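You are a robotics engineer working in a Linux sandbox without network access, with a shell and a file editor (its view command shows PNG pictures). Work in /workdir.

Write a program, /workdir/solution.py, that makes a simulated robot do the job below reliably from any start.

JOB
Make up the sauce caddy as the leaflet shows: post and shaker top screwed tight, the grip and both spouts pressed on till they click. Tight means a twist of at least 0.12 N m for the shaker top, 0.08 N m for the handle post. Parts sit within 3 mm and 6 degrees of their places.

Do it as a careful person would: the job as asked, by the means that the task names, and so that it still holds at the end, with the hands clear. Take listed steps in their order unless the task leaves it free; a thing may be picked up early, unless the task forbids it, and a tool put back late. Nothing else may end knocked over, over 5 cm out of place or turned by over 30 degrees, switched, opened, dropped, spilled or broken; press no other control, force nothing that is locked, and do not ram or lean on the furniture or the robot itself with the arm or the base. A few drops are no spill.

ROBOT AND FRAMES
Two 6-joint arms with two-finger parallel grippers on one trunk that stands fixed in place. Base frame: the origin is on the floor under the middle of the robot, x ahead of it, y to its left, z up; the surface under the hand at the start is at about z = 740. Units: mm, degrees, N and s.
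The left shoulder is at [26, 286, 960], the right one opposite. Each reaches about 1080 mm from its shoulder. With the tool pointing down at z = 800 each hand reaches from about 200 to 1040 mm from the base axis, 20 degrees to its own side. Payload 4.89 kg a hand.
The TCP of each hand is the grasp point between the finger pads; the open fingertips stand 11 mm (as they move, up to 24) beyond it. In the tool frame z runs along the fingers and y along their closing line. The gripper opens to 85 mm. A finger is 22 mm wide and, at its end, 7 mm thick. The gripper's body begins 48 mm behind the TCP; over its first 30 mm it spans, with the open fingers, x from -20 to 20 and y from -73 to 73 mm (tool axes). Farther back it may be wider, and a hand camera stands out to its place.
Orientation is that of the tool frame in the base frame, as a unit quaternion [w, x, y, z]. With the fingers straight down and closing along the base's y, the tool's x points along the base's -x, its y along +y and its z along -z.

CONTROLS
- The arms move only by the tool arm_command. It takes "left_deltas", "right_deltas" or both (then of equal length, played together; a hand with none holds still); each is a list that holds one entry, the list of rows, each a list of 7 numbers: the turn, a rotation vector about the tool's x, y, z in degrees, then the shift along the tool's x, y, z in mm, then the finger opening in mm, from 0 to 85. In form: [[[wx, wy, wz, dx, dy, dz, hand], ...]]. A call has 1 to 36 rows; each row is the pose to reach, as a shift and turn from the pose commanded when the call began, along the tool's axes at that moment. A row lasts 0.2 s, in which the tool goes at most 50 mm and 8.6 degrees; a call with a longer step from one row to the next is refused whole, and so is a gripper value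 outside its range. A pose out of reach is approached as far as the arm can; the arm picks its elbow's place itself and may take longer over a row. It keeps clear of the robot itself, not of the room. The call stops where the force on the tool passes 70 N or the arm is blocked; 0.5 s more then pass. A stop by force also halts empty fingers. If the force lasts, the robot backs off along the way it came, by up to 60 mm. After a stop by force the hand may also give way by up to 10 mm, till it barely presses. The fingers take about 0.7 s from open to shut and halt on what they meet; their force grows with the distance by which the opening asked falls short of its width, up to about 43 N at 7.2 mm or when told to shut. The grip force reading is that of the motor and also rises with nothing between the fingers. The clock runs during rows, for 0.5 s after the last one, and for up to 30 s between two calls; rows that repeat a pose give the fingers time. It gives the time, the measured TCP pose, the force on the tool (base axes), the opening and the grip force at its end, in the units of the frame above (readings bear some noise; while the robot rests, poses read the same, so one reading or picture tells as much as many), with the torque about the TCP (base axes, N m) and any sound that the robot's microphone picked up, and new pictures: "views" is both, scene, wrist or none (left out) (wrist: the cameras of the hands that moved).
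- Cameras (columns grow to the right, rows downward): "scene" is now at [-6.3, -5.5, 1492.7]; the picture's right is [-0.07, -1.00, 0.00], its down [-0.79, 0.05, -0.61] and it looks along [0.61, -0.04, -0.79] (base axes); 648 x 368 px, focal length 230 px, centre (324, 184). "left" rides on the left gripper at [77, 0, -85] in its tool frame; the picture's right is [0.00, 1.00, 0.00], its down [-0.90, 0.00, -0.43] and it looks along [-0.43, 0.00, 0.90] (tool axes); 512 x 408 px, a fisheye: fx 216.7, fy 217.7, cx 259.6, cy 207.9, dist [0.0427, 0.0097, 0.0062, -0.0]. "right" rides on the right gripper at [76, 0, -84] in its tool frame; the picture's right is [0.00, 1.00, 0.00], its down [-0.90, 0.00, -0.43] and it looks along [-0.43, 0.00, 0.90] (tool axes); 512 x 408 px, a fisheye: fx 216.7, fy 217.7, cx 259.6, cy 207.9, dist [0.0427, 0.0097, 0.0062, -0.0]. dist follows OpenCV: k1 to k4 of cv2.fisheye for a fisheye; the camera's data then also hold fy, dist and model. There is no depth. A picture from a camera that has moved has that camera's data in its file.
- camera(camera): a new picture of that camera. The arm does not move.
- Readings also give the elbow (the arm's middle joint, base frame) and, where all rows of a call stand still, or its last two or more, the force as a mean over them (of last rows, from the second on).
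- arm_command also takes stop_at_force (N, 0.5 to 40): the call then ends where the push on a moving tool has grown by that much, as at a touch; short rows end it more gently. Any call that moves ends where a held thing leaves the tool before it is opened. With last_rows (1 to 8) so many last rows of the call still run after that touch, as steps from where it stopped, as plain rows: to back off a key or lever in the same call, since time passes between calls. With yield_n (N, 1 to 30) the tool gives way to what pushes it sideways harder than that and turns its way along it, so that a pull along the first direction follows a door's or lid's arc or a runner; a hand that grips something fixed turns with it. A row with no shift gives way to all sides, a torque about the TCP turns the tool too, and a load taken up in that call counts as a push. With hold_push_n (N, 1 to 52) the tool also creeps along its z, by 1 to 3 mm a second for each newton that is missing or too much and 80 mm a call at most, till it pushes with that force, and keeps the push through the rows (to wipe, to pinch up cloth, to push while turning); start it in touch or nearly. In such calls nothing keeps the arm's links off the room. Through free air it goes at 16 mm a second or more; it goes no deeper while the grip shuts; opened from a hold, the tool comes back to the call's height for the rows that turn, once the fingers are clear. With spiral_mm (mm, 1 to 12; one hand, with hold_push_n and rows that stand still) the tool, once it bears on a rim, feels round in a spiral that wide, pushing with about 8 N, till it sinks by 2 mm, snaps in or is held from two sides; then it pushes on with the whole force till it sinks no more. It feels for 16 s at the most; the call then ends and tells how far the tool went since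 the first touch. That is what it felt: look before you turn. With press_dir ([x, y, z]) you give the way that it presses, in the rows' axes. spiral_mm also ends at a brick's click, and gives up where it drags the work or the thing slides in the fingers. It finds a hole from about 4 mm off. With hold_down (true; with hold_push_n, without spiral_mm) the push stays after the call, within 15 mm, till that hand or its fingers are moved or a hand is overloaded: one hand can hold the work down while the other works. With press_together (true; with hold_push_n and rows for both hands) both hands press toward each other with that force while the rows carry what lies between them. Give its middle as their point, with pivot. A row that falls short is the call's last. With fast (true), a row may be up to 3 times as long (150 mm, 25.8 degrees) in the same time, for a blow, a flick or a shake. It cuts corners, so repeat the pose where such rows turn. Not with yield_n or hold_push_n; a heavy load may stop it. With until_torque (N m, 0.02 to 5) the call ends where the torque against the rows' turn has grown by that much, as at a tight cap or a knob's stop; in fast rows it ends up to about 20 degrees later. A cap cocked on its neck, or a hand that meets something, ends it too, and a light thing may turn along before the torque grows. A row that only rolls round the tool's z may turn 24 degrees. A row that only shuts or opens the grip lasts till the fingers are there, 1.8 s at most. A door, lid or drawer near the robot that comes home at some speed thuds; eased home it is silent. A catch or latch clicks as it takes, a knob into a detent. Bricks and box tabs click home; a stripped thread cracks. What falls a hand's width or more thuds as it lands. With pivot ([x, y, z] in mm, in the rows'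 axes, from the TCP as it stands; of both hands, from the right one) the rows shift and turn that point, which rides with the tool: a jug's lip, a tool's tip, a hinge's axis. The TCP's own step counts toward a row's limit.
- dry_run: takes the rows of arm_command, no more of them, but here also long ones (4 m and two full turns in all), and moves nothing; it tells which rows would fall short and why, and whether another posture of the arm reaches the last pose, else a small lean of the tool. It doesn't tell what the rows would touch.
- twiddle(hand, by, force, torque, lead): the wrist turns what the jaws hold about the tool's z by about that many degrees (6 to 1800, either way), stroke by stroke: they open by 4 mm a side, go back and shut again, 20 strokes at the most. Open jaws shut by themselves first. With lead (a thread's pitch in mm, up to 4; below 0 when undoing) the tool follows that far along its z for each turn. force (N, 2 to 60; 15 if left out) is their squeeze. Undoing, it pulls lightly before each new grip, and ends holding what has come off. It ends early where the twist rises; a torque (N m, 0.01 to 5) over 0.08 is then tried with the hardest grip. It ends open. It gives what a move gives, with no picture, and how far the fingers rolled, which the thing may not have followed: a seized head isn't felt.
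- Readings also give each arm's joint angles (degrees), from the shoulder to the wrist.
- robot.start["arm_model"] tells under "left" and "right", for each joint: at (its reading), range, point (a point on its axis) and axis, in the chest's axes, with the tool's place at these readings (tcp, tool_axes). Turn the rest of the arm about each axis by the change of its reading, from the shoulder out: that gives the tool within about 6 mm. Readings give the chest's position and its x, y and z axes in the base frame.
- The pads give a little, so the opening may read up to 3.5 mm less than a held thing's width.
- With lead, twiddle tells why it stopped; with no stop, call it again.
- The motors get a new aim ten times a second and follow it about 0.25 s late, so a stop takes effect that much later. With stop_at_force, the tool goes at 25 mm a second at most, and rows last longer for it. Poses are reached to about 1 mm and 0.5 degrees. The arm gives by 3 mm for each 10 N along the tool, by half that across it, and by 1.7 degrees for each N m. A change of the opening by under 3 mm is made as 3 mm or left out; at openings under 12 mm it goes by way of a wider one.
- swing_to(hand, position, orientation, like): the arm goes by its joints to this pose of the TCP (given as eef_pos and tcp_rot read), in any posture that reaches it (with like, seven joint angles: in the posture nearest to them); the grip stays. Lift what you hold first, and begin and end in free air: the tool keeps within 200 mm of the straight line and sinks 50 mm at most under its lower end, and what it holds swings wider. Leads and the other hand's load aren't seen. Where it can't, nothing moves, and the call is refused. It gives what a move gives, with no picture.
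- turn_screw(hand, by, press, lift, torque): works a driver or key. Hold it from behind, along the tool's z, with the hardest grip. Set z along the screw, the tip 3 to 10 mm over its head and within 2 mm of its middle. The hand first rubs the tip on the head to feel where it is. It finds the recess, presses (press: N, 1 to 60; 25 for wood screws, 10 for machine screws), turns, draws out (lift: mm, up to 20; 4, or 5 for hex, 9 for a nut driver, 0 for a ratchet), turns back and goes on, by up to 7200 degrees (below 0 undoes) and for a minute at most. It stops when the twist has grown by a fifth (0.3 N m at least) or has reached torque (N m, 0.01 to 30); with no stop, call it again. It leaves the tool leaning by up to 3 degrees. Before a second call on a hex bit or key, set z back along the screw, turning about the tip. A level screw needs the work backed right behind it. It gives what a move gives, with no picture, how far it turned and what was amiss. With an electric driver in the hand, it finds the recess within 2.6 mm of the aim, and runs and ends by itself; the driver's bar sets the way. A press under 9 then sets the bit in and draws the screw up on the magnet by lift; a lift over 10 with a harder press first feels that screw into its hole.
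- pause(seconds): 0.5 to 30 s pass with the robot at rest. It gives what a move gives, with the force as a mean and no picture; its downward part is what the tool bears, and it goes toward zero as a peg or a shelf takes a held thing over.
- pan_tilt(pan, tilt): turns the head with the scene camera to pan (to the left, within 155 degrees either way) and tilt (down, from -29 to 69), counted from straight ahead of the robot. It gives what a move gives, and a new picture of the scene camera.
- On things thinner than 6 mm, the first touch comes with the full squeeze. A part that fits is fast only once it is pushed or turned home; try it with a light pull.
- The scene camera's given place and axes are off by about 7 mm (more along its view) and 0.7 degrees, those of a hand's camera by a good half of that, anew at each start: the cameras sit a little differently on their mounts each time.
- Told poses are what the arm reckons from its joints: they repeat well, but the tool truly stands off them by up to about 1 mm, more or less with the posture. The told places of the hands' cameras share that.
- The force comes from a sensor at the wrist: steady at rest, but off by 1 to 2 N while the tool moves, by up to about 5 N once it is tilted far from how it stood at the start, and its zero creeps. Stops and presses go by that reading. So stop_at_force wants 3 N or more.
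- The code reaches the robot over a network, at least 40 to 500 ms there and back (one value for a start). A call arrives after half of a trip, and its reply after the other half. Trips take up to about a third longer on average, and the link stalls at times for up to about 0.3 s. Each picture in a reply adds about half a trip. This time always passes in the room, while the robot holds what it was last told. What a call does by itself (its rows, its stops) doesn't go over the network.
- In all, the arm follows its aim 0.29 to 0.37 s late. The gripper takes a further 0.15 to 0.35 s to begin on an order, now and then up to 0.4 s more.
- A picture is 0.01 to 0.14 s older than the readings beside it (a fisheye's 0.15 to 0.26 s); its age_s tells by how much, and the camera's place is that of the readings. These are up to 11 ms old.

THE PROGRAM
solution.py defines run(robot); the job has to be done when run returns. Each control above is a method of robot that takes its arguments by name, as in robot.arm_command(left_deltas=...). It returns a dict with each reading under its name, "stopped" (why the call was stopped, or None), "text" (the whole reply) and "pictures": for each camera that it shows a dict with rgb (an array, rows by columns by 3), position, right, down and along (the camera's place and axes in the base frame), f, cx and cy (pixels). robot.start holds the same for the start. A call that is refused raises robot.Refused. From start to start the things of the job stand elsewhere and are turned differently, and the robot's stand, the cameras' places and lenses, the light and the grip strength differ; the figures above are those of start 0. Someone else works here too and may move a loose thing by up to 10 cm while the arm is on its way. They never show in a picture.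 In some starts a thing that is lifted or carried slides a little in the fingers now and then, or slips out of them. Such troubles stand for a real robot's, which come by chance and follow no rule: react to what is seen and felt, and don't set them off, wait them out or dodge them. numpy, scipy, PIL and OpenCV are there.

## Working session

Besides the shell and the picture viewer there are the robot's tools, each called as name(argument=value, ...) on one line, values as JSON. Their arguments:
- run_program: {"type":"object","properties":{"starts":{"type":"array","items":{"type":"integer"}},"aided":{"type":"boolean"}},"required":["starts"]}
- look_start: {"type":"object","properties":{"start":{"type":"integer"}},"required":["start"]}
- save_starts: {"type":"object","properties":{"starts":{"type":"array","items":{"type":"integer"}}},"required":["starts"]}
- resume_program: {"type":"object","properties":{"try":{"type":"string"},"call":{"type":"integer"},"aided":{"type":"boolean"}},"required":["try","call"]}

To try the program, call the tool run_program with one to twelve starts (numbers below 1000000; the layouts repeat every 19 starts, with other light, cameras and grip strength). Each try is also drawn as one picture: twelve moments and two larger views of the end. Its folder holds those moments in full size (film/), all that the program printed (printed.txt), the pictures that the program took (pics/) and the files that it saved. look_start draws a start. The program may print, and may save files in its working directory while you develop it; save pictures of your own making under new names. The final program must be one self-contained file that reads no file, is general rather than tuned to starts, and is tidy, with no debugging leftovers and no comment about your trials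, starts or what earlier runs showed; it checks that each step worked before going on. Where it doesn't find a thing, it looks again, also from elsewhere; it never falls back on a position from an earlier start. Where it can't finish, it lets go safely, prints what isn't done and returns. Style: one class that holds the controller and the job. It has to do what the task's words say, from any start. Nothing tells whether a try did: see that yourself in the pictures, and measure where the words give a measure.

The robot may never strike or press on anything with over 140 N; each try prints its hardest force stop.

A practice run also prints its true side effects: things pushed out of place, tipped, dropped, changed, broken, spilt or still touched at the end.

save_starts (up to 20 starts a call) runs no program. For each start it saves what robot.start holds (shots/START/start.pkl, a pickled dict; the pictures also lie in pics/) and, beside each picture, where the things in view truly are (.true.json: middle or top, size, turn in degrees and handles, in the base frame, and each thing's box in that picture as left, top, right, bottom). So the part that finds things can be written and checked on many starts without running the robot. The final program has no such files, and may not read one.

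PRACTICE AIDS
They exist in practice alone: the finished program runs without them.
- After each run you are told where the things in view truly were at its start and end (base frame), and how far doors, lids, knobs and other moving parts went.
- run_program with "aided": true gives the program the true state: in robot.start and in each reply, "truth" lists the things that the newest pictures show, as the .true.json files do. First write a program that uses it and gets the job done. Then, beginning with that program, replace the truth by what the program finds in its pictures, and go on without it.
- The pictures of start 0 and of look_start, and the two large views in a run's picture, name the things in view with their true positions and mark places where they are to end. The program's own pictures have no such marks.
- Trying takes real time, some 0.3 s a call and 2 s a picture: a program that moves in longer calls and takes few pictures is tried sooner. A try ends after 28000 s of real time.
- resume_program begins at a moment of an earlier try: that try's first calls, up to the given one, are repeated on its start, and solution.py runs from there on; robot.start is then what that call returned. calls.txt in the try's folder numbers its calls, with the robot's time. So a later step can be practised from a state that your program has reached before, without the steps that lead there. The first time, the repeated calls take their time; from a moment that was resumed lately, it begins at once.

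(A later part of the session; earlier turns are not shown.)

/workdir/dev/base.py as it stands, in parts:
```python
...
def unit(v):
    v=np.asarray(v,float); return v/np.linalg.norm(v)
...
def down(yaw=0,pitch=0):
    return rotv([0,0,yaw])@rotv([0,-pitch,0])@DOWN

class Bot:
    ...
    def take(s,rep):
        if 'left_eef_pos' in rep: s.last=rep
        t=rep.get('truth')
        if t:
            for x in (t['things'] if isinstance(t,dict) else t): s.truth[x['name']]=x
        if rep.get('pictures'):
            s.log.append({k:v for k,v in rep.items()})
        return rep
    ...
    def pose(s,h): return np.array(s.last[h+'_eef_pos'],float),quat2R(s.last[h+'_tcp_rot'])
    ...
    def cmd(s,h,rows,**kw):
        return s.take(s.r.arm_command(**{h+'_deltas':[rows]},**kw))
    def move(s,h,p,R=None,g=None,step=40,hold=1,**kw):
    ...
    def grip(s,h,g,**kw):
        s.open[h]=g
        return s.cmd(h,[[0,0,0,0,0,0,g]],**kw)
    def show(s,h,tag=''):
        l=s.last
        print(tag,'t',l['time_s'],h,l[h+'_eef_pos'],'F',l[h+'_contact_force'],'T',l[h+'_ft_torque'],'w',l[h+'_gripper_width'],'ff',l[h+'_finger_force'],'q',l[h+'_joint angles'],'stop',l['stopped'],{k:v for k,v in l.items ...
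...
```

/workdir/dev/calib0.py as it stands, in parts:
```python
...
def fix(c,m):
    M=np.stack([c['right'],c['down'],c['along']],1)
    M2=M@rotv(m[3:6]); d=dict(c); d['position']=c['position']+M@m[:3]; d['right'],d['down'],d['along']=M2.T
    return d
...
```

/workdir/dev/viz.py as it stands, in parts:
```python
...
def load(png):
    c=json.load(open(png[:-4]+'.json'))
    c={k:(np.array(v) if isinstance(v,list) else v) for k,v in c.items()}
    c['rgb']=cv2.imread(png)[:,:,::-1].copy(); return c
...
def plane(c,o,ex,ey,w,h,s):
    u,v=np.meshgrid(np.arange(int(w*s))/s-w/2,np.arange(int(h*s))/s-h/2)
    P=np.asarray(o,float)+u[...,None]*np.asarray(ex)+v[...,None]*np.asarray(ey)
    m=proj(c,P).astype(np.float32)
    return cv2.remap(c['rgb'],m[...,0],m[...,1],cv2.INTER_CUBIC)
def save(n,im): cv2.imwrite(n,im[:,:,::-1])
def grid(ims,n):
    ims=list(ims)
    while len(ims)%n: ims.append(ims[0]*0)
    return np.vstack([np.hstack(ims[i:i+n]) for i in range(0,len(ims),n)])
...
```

View /tmp/a.png

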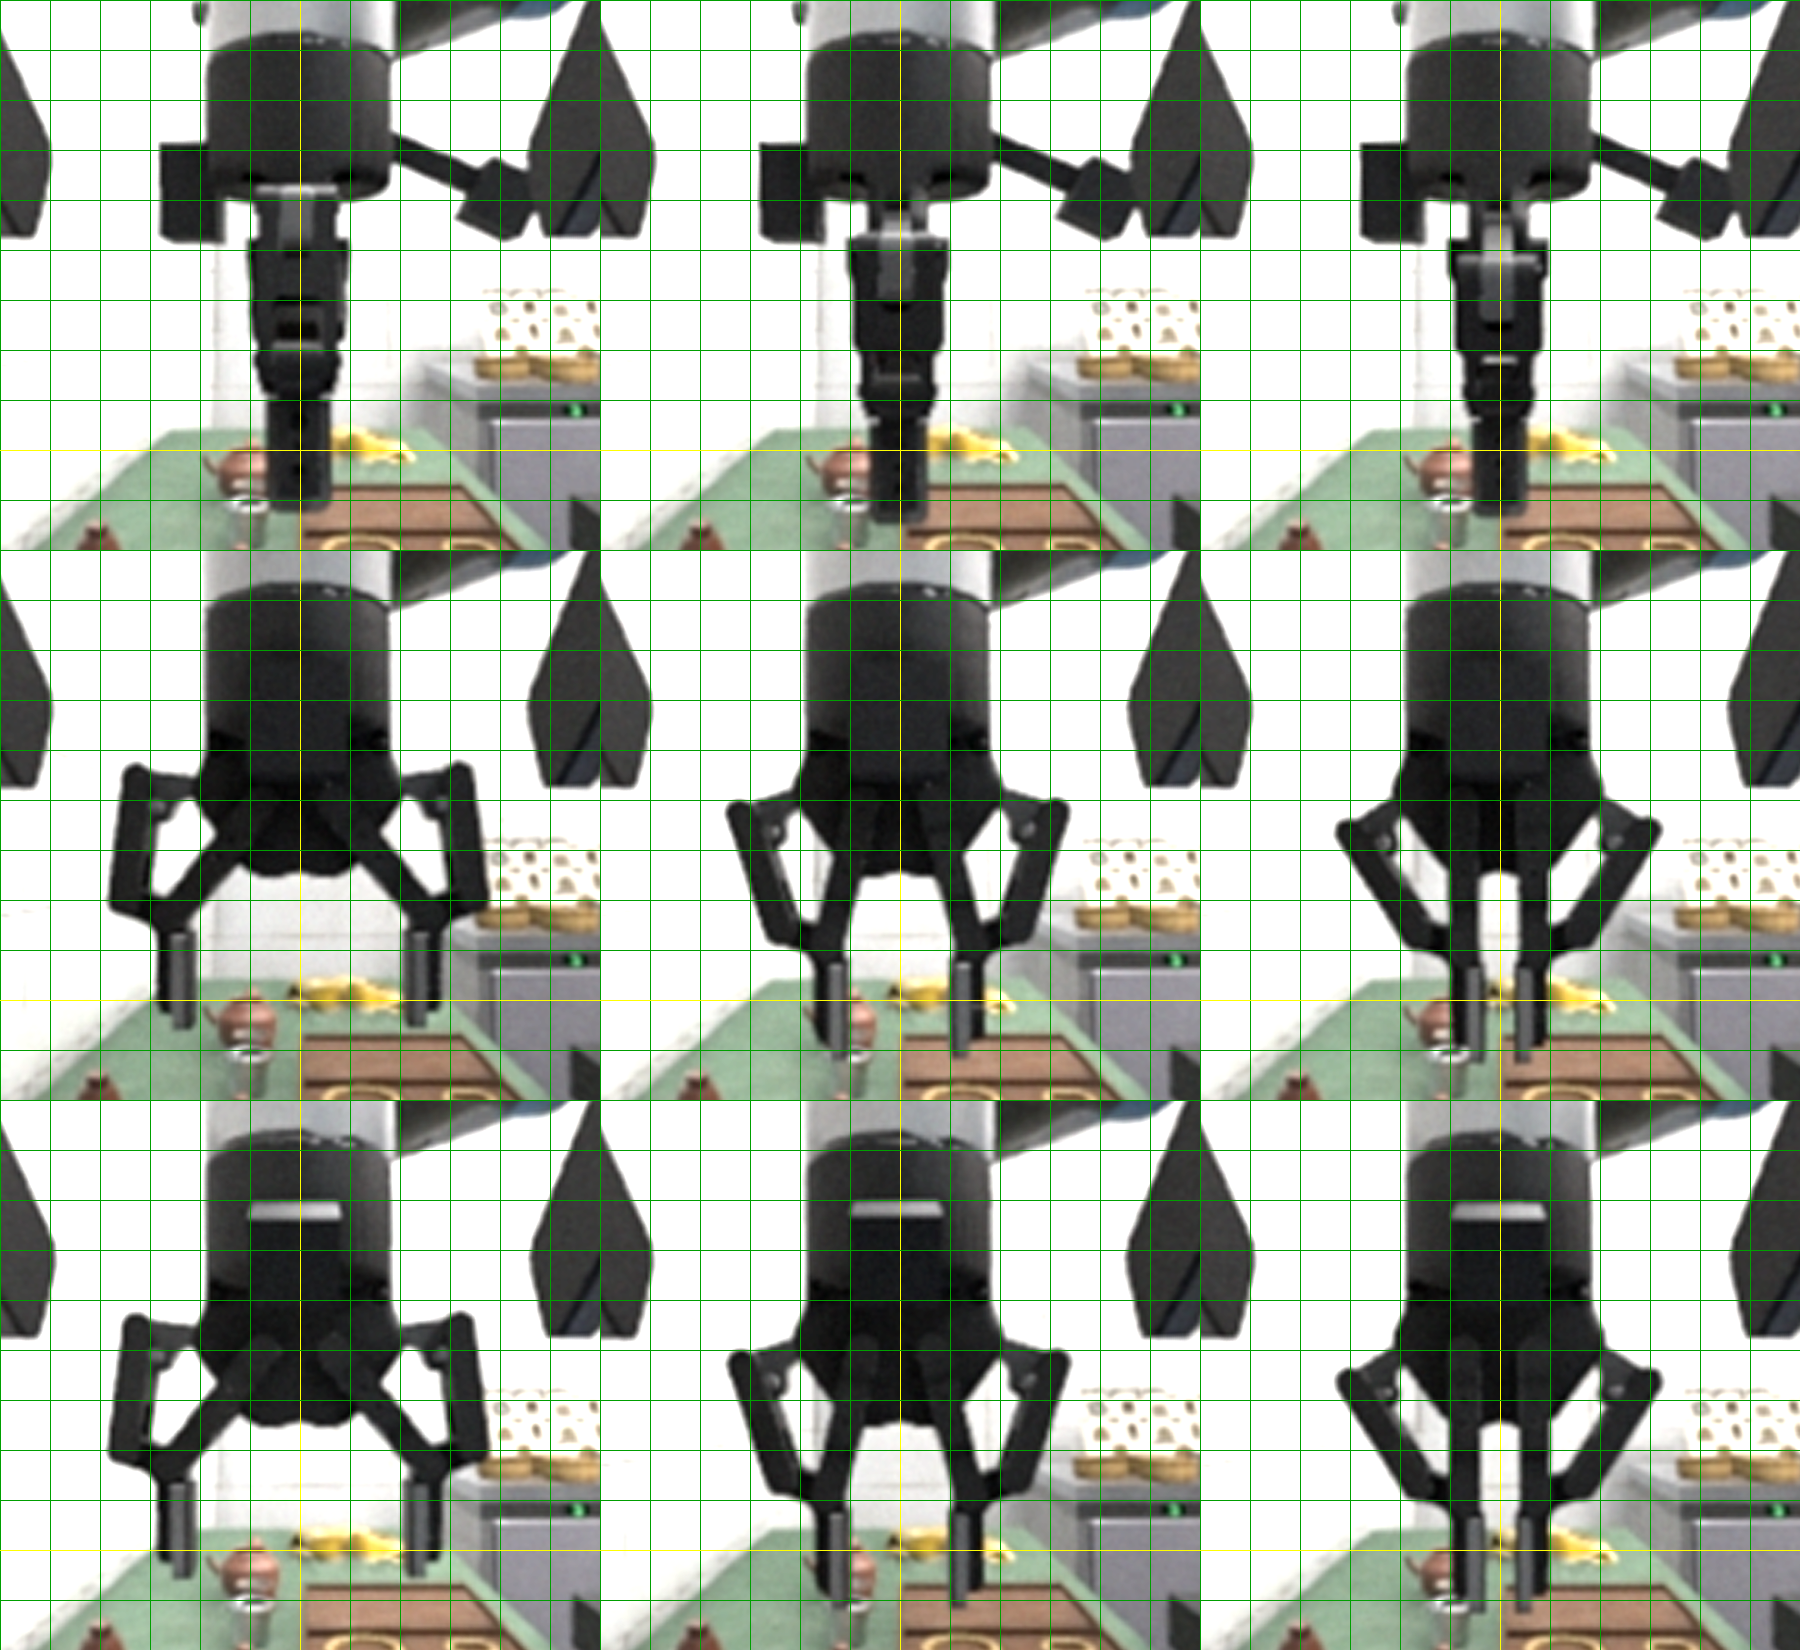

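View /tmp/b.png

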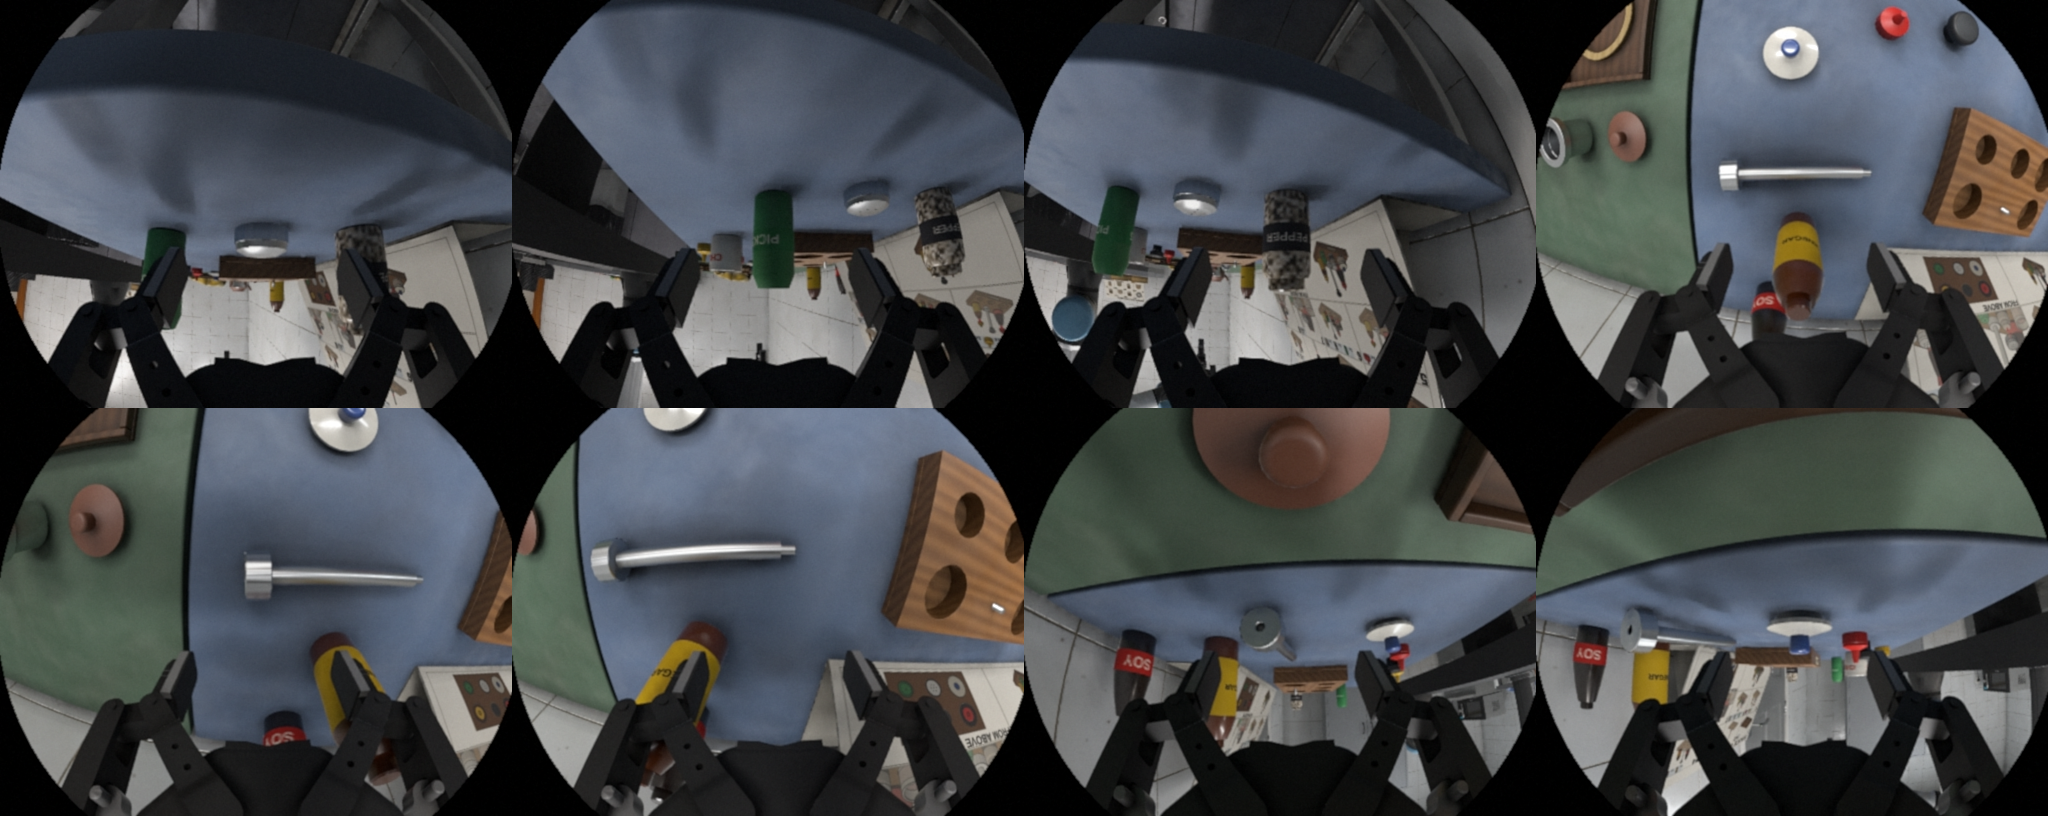

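```bash
cd /workdir; cat > dev/prof.py <<'EOF'
import sys; sys.path.insert(0,'dev')
from calib0 import *
M=pickle.load(open('dev/m0.pkl','rb'))
L4=pickle.load(open('runs/004_start0/log.pkl','rb'))[1:]
L5=pickle.load(open('runs/005_start0/log.pkl','rb'))[1:]
def pic(r): h=r['tag'][0]; return fix(r['pictures'][h],M[h])
PR={
'soy':[(0,0),(21.5,0),(23,1.5),(23,45),(12.5,98),(8,98),(8,108),(0,108)],
'vinegar':[(0,0),(19.5,0),(21,1.5),(21,82),(12,108),(8,108),(8,118),(0,118)],
'pot':[(0,0),(22.5,0),(24,1.5),(24,52),(20,52),(20,40),(0,40)],
'shaker':[(0,0),(17,0),(18,1),(18,60),(16,63),(13.5,63),(13.5,73),(0,73)],
'picks':[(0,0),(14.5,0),(15.5,1),(15.5,64),(12,72),(0,72)],
'lid':[(0,0),(18,0),(18,6),(24,6),(24,9),(6,15),(7.5,25),(6,28),(0,28)],
'grip':[(0,0),(11,0),(11,13),(17,16),(17,23),(14,26),(0,26)],
'spout':[(0,0),(14,0),(14,14),(4.5,18),(2.3,33),(0,33)],
'top':[(0,0),(17.5,0),(17.5,12),(12,16.5),(0,18)],
}
def side(c,xy,name,hh,sc):
    o=np.array([*xy,740.]); d=o-c['position']; d[2]=0; d=unit(d); ex=np.cross(d,[0,0,1])
    w=60
    im=np.clip(plane(c,o+[0,0,hh/2-8],ex,[0,0,-1],w,hh,sc)*1.5,0,255).astype(np.uint8).copy()
    a=np.linspace(0,2*np.pi,200)
    for r,z in PR[name]:
        P=o+np.stack([r*np.cos(a),r*np.sin(a),z+0*a],1)
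        D=P-c['position']; t=((o-c['position'])@d)/(D@d); Q=c['position']+D*t[:,None]-o
        uv=np.stack([(Q@ex+w/2)*sc,(hh-8-Q[:,2])*sc],1)
        for u in uv[::2]: cv2.circle(im,(int(round(u[0])),int(round(u[1]))),0,(0,255,255),-1)
    return im
if __name__=='__main__':
    big=[side(pic(L4[20]),(740,-281),'soy',130,7),side(pic(L4[18]),(633,-261),'vinegar',130,7),side(pic(L5[7]),(565,235),'shaker',130,7),side(pic(L5[6]),(425,199.5),'picks',130,7),side(pic(L4[17]),(384,34),'pot',130,7)]
    save('/tmp/a.png',grid(big,5))
    sm=[side(pic(L5[-1]),(457,-292),'lid',50,10),side(pic(L4[15]),(390,-135),'grip',50,10),side(pic(L4[13]),(408,-205),'spout',50,10),side(pic(L5[5]),(495,226),'top',50,10),side(pic(L4[10]),(457,-292),'lid',50,10),side(pic(L4[21]),(495,226),'top',50,10)]
    save('/tmp/b.png',grid(sm,3))
    a=np.radians(98); 
    ims=[]
    for r in L5[-5:-2]:
        im=plane(pic(r),[566,-269,751],[np.cos(a),np.sin(a),0],[np.sin(a),-np.cos(a),0],170,50,10).copy()
        for k in range(-80,81,10): cv2.line(im,(850+k*10,0),(850+k*10,30 if k else 500),(255,255,0),1)
        for k in range(-20,21,5): cv2.line(im,(0,250+k*10),(30 if k else 1700,250+k*10),(255,255,0),1)
        ims.append(im)
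    save('/tmp/c.png',grid(ims,1))
EOF
python3 dev/prof.py
```

```text
(no output)
```

View /tmp/a.png

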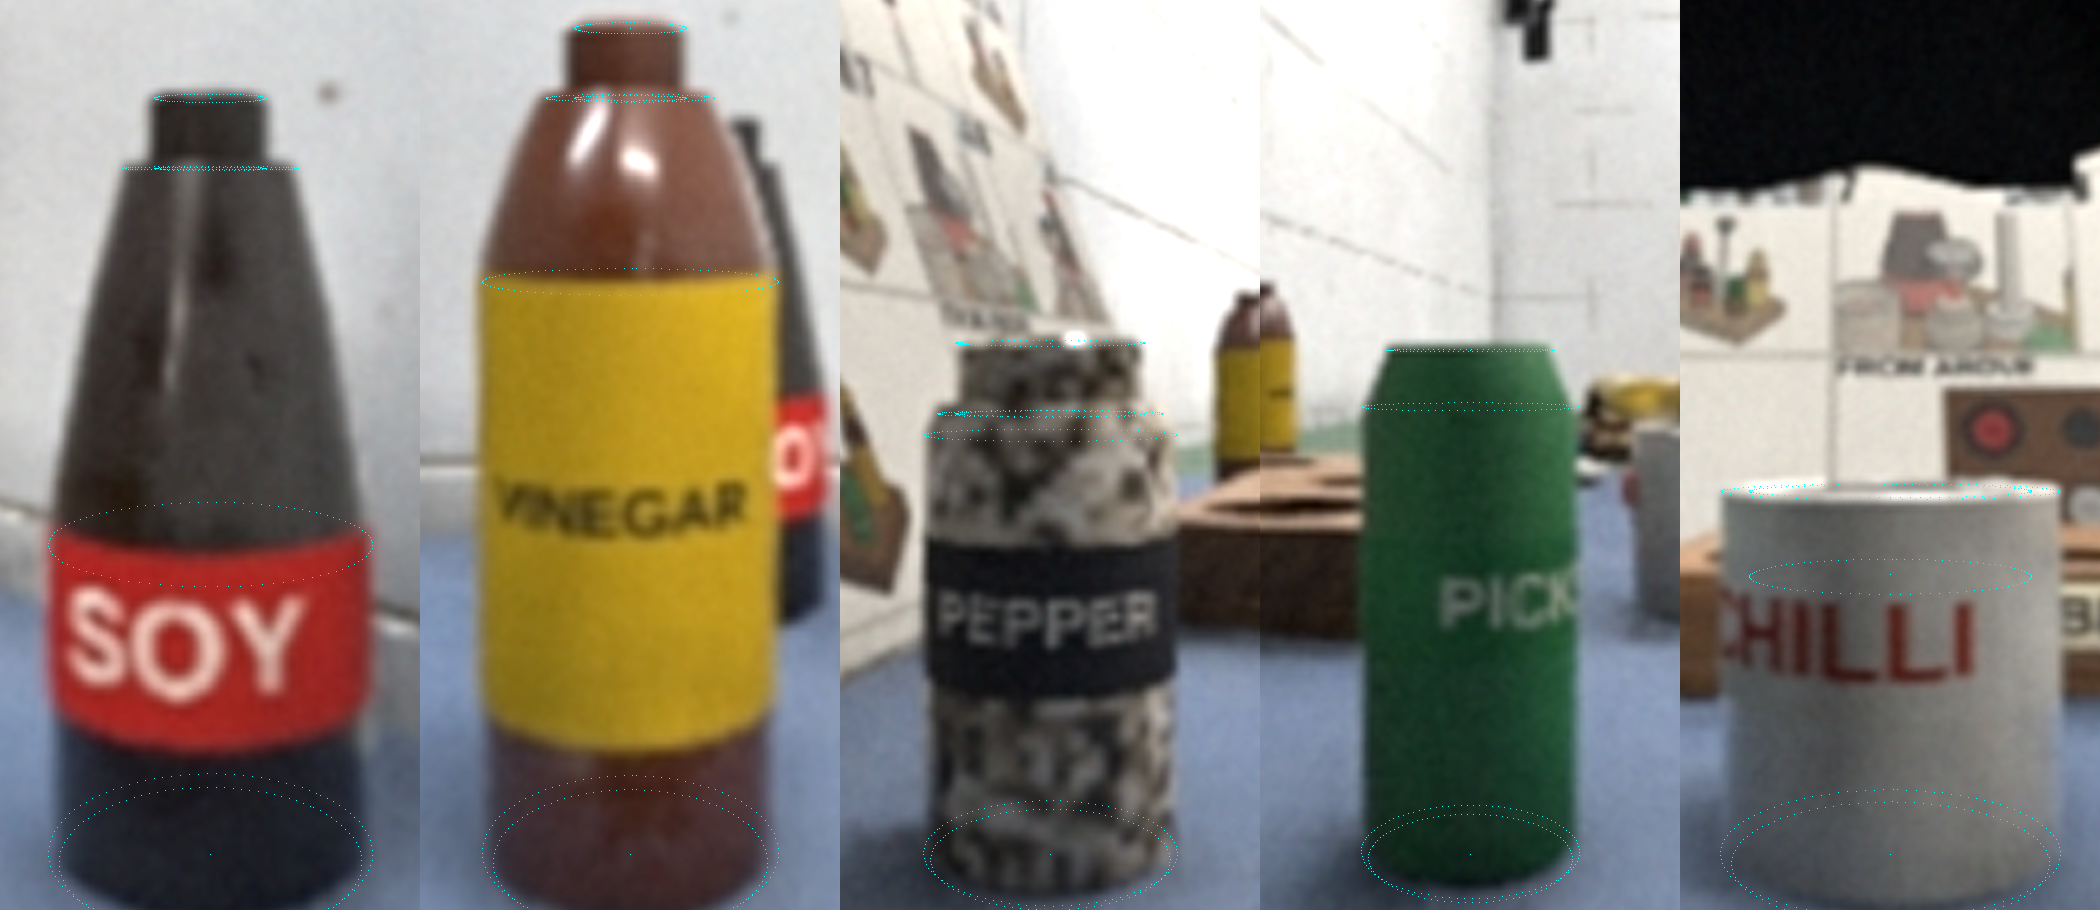

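View /tmp/b.png

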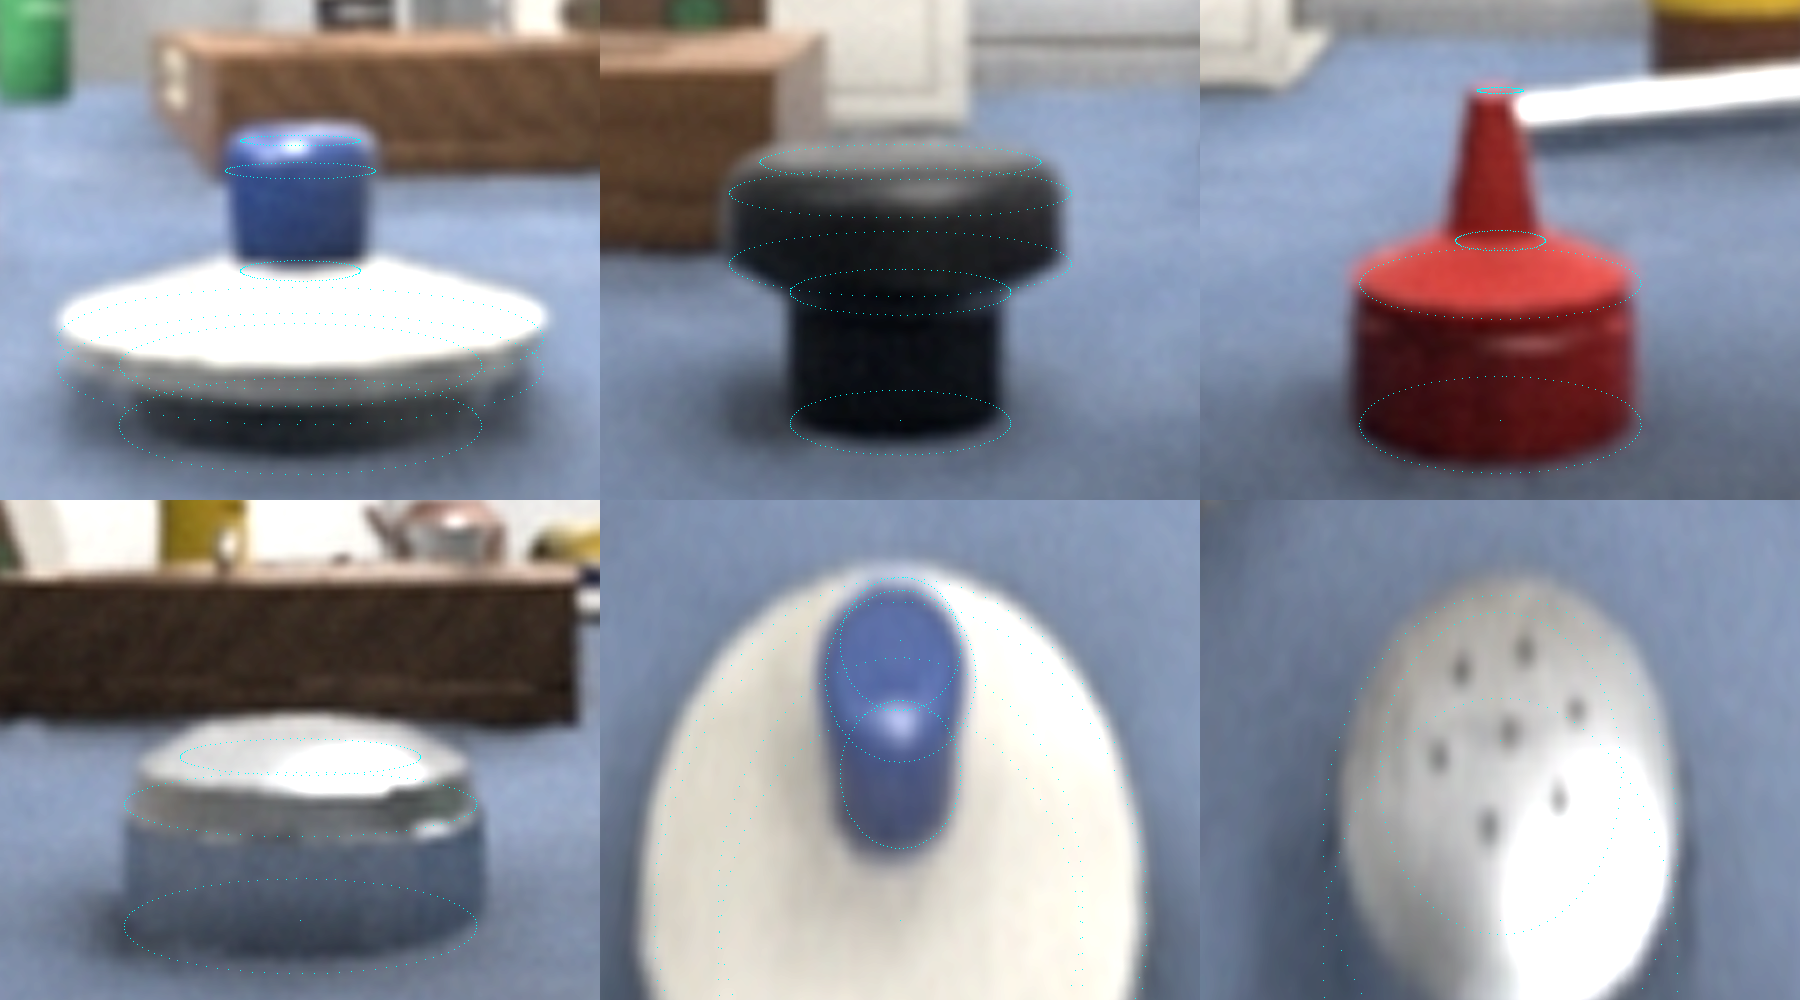

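View /tmp/c.png

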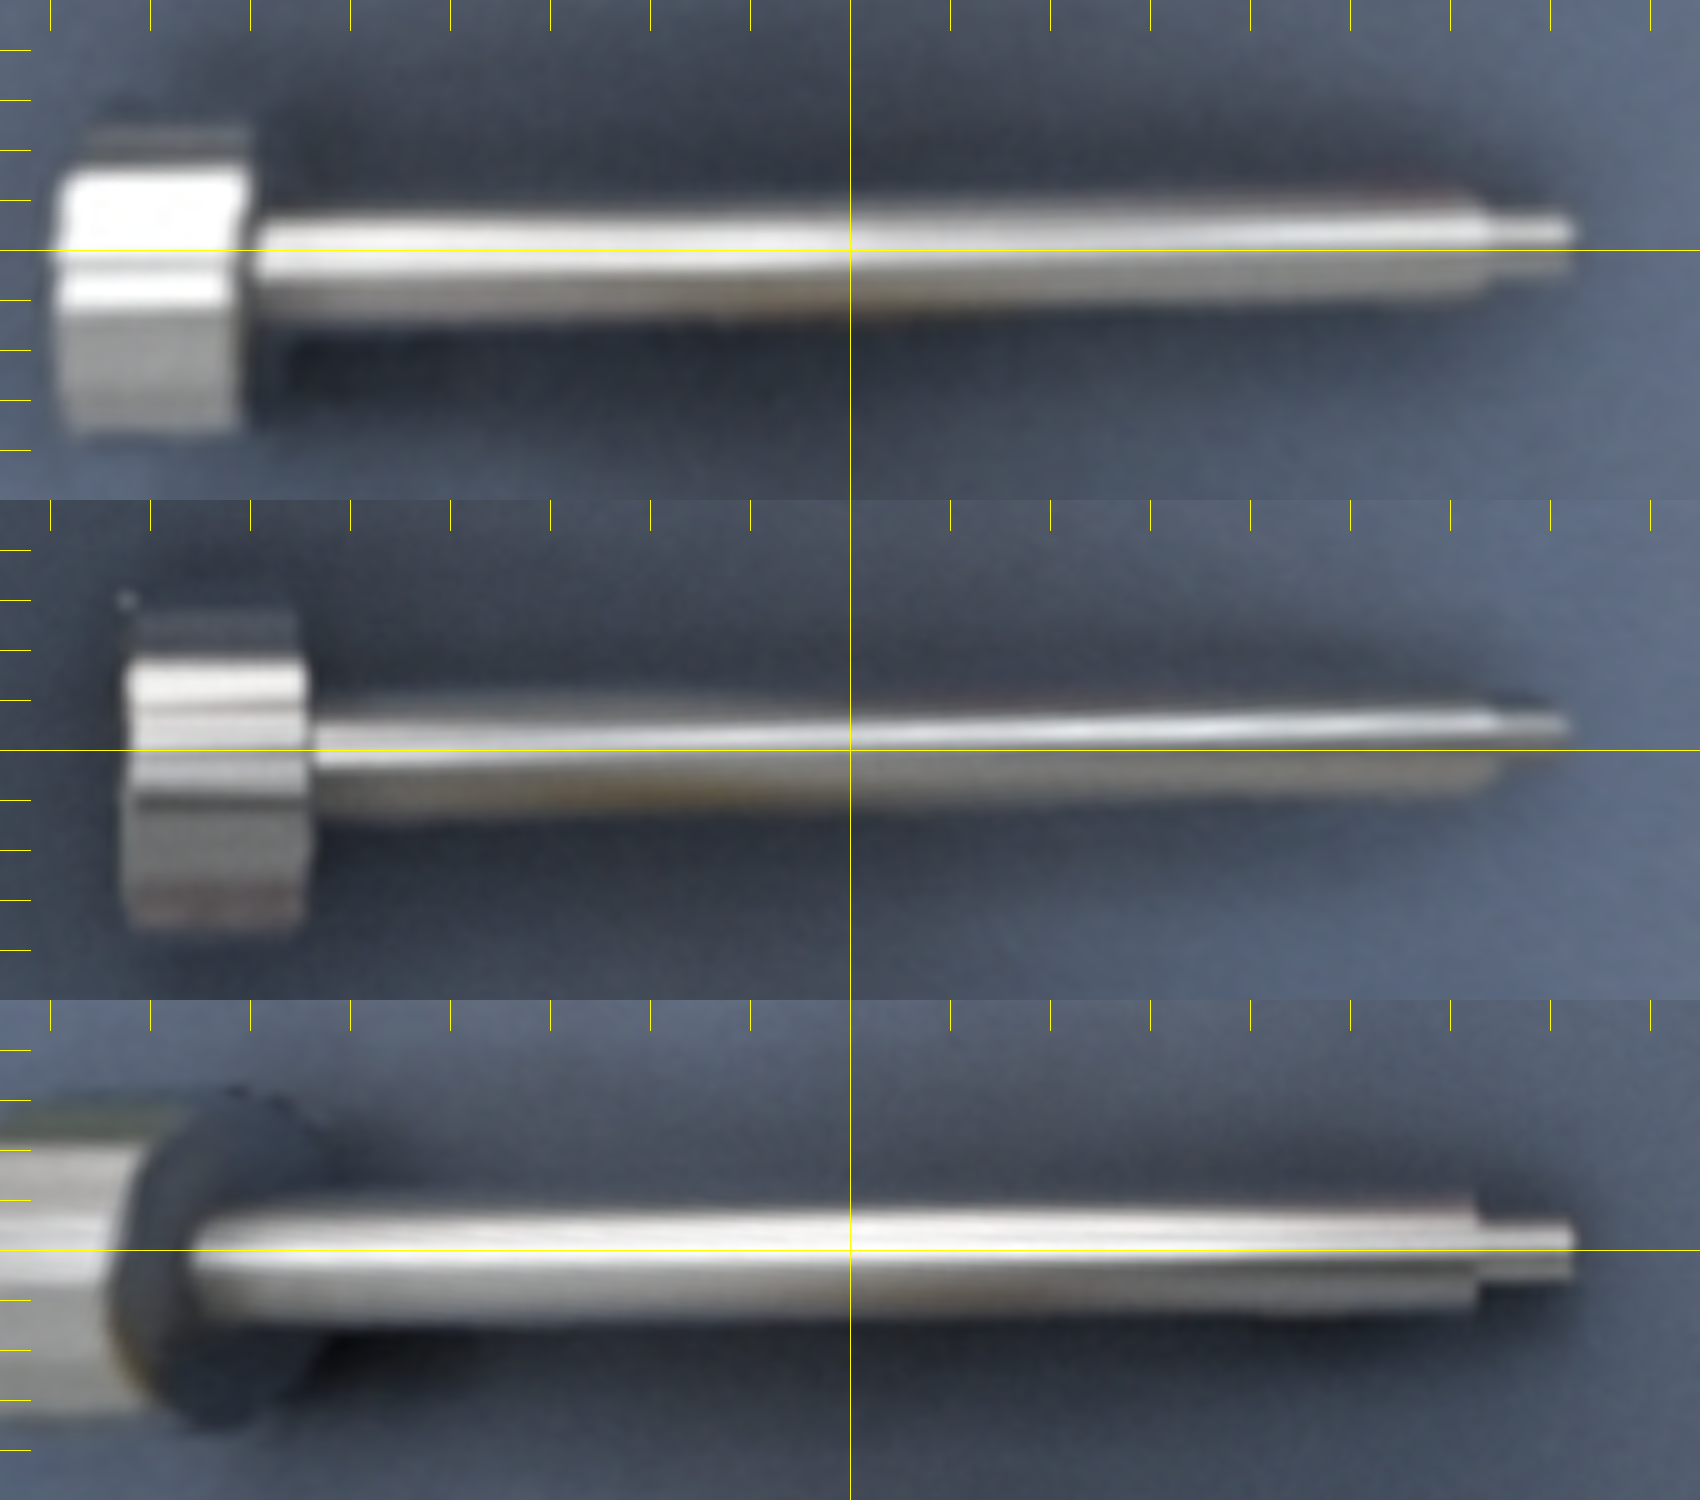

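```bash
cd /workdir; cat > dev/e4.py <<'EOF'
import time
def run(robot):
    np.set_printoptions(suppress=True,precision=2,linewidth=200)
    b=Bot(robot); h='right'
    b.move('left',[400,480,1050],down())
    C=list(b.pose(h))
    def go(p,R,step=40,hold=0,tag='',**kw):
        p0,R0=C
        d=R0.T@(np.asarray(p,float)-p0); w=Rot.from_matrix(R0.T@R).as_rotvec(degrees=True)
        n=max(1,int(np.ceil(max(np.linalg.norm(d)/step,np.linalg.norm(w)/7.5))))
        rows=[list(map(float,[*(w*k/n),*(d*k/n),b.open[h]])) for k in range(1,n+1)]
        rep=b.cmd(h,rows+[rows[-1]]*hold,**kw); C[:]=np.asarray(p,float),R
        m,Rm=b.pose(h)
        print(tag,rep['time_s'],C[0],'err',m-C[0],Rot.from_matrix(Rm@R.T).as_rotvec(degrees=True),rep[h+'_contact_force'],rep[h+'_ft_torque'],rep['stopped'])
        return rep
    def pause(t=1):
        rep=b.take(robot.pause(seconds=t)); m,Rm=b.pose(h)
        print('  pause',rep['time_s'],'err',m-C[0],Rot.from_matrix(Rm@C[1].T).as_rotvec(degrees=True),rep[h+'_contact_force'],rep[h+'_ft_torque'])
    R=down(0)
    go([470,-160,900],R); pause(); pause(3)
    go([470,-160,850],R); pause()
    go([470,-160,830],R,step=5); pause()
    for i in range(6): go(C[0]+[0.4,0,0],R,tag='x+')
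    for i in range(6): go(C[0]-[0.4,0,0],R,tag='x-')
    for i in range(6): go(C[0]+[0,0.4,0],R,tag='y+')
    for i in range(6): go(C[0]-[0,0.4,0],R,tag='y-')
    for i in range(4): go(C[0]-[0,0,5],R,tag='z-')
    for i in range(4): go(C[0]+[0,0,5],R,tag='z+')
    for y in (45,90,45,0): go(C[0],down(y),tag='yaw')
    b.grip(h,30); b.show(h)
    go([470,-160,780],R)
    rep=go([470,-160,750],R,step=2,stop_at_force=4); print(rep['text']); pause(); pause()
    rep=b.cmd(h,[[0,0,0,0,0,0,30]]*2); b.show(h)
    rep=b.cmd(h,[[0,0,0,0,0,-10,30]]*2); b.show(h)
    rep=b.cmd(h,[[0,0,0,0,0,k*4,30] for k in range(1,6)],stop_at_force=4); b.show(h)
    rep=b.cmd(h,[[0,0,0,0,0,-10,30]]*2); b.show(h)
    rep=b.cmd(h,[[0,0,0,0,0,k*.5,30] for k in range(1,30)],stop_at_force=4); b.show(h)
    rep=b.cmd(h,[[0,0,0,0,0,0,30]]*15,hold_push_n=20); b.show(h); print(rep['text'])
    pause()
    rep=b.cmd(h,[[0,0,0,0,0,-10,30]]*2); b.show(h)
    rep=b.cmd(h,[[0,0,0,0,0,-40,30],[0,0,0,0,0,-80,30]]); b.show(h)
    t=time.time()
    rep=robot.dry_run(right_deltas=[[[0,0,0,0,0,-100,30],[0,0,0,-600,0,-100,30],[0,40,0,100,0,-100,30]]]); print(rep,time.time()-t)
    rep=robot.dry_run(right_deltas=[[[0,0,0,0,0,-100,30],[0,0,90,0,0,-100,30]]]); print(rep)
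EOF
cat dev/base.py dev/e4.py > solution.py
```

```text
(no output)
```

run_program(starts=[0])

```text
start 0: the program ran to its end; ended at 76 s after 60 calls; force stops 0; side effects: none; picture: runs/006_start0/film.png
truly, at the start (base frame, mm): wooden caddy middle [530.0, -11.0, 761.0], turned -90.0 degrees; soy bottle middle [740.0, -281.0, 794.0], turned -55.0 degrees; vinegar bottle middle [633.0, -261.0, 799.0], turned 88.0 degrees; chilli pot middle [384.0, 34.0, 766.0], turned -115.0 degrees; pepper shaker middle [565.0, 235.0, 776.0], turned 20.0 degrees; toothpick holder middle [425.0, 200.0, 776.0], turned 49.0 degrees; chilli pot lid middle [457.0, -292.0, 754.0], turned -19.0 degrees; handle post middle [566.0, -269.0, 751.0], turned 98.0 degrees; handle grip middle [390.0, -135.0, 753.0], turned -117.0 degrees; red spout middle [408.0, -205.0, 756.0], turned 28.0 degrees; yellow spout middle [342.0, -40.0, 756.0], turned -79.0 degrees; shaker top middle [495.0, 226.0, 749.0], turned -170.0 degrees; caddy leaflet middle [712.0, 62.0, 883.0], turned -88.0 degrees; clay lid middle [545.0, -463.0, 754.0], turned -90.0 degrees; tea strainer middle [545.0, -550.0, 765.0], turned -90.0 degrees; clay cup middle [545.0, -636.0, 765.0], turned -90.0 degrees
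truly, at the end (base frame, mm): wooden caddy middle [530.0, -11.0, 761.0], turned -90.0 degrees; soy bottle middle [740.0, -281.0, 794.0], turned -55.0 degrees; vinegar bottle middle [633.0, -261.0, 799.0], turned 88.0 degrees; chilli pot middle [384.0, 34.0, 766.0], turned -115.0 degrees; pepper shaker middle [565.0, 235.0, 776.0], turned 20.0 degrees; toothpick holder middle [425.0, 200.0, 776.0], turned 49.0 degrees; chilli pot lid middle [457.0, -292.0, 754.0], turned -19.0 degrees; handle post middle [566.0, -269.0, 751.0], turned 98.0 degrees; handle grip middle [390.0, -135.0, 753.0], turned -117.0 degrees; red spout middle [408.0, -205.0, 756.0], turned 28.0 degrees; yellow spout middle [342.0, -40.0, 756.0], turned -79.0 degrees; shaker top middle [495.0, 226.0, 749.0], turned -170.0 degrees; caddy leaflet middle [712.0, 62.0, 883.0], turned -88.0 degrees; clay lid middle [545.0, -463.0, 754.0], turned -90.0 degrees; tea strainer middle [545.0, -550.0, 765.0], turned -90.0 degrees; door lever middle [826.0, 511.0, 1021.0], turned to -0.0 degrees (shut 0.0, open 40.0)
truly, parts that move: door lever turns from 0 (shut) to 40 (open) degrees: -0 at the start, -0 to -0 on the way, -0 at the end
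changed by as much as was asked; the commanded pose now lies on the row's line, as far along as the tool got {"right joints allow a turn about the tool's z of": [150.0, -190.0], 'stopped in row 22 (right hand)': "the force on the tool changed by as much as was asked; the commanded pose now lies on the row's line, as far along as the tool got"}
 t 72.6 right [469.6, -159.7, 763.5] F [-4.8, -1.1, 18.9] T [0.0, 0.13, -0.01] w 30.0 ff 1.7 q [16.4, 24.3, 0.0, 126.4, 150.8, 90.0, 16.6] stop None {"right joints allow a turn about the tool's z of": [150.0, -190.0]}
time_s: 72.6
left_eef_pos: [399.6, 479.8, 1050.5]
left_tcp_rot: [0.0, 0.001, 1.0, -0.001]
left_contact_force: [0.0, -0.1, 0.1]
left_mean force: [0.06, -0.24, 0.0]
left_ft_torque: [0.01, -0.01, 0.0]
left_gripper_width: 85.2
left_finger_force: 0.2
left_joint angles: [-32.9, -23.5, 0.0, 121.9, 98.3, 90.0, -32.9]
left_elbow: [-79.1, 321.9, 1350.0]
right_eef_pos: [469.6, -159.7, 763.5]
right_tcp_rot: [0.001, 0.001, 1.0, 0.0]
right_contact_force: [-4.8, -1.1, 18.9]
right_mean force: [-4.62, -0.8, 19.0]
right_ft_torque: [0.0, 0.13, -0.01]
right_gripper_width: 30.0
right_finger_force: 1.7
right_joint angles: [16.4, 24.3, 0.0, 126.4, 150.8, 90.0, 16.6]
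right_elbow: [225.9, -364.0, 1346.8]
right joints allow a turn about the tool's z of: [150.0, -190.0]
chest position: [-0.4, 0.1, 960.1]
chest axes: [[1.0, 0.0, 0.0004], [0.0, 1.0, -0.0001], [-0.0004, 0.0001, 1.0]]
head pan, tilt: [-3.9, 52.2]
  pause 74.1 err [-0.4  0.3 13.5] [ 0.   -0.11 -0.11] [-5.0, -1.1, 19.0] [0.0, 0.1, 0.0]
 t 75.2 right [469.7, -160.4, 765.6] F [-0.1, -0.1, 0.0] T [0.03, -0.03, 0.01] w 29.6 ff 0.0 q [16.3, 23.9, 0.0, 126.6, 150.6, 90.0, 16.5] stop None {"right joints allow a turn about the tool's z of": [150.0, -190.0]}
 t 76.2 right [469.3, -160.8, 845.7] F [-0.6, -0.7, -0.2] T [0.1, -0.08, -0.02] w 29.6 ff 0.1 q [16.3, 13.2, 0.0, 123.7, 137.1, 90.0, 16.5] stop None {"right joints allow a turn about the tool's z of": [150.0, -190.0]}
{'stopped': None, 'text': 'right hand would fall short: row 2, 3 (row 2: joint 3 at its end (1 is at the shoulder); short by 152.0 mm and 0.0 degrees; another posture of the arm reaches the last pose)', 'right hand would fall short': 'row 2, 3 (row 2: joint 3 at its end (1 is at the shoulder); short by 152.0 mm and 0.0 degrees; another posture of the arm reaches the last pose)', 'pictures': {}} 0.12434887886047363
{'stopped': None, 'text': 'every row is in reach', 'every row is in reach': '', 'pictures': {}}
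```

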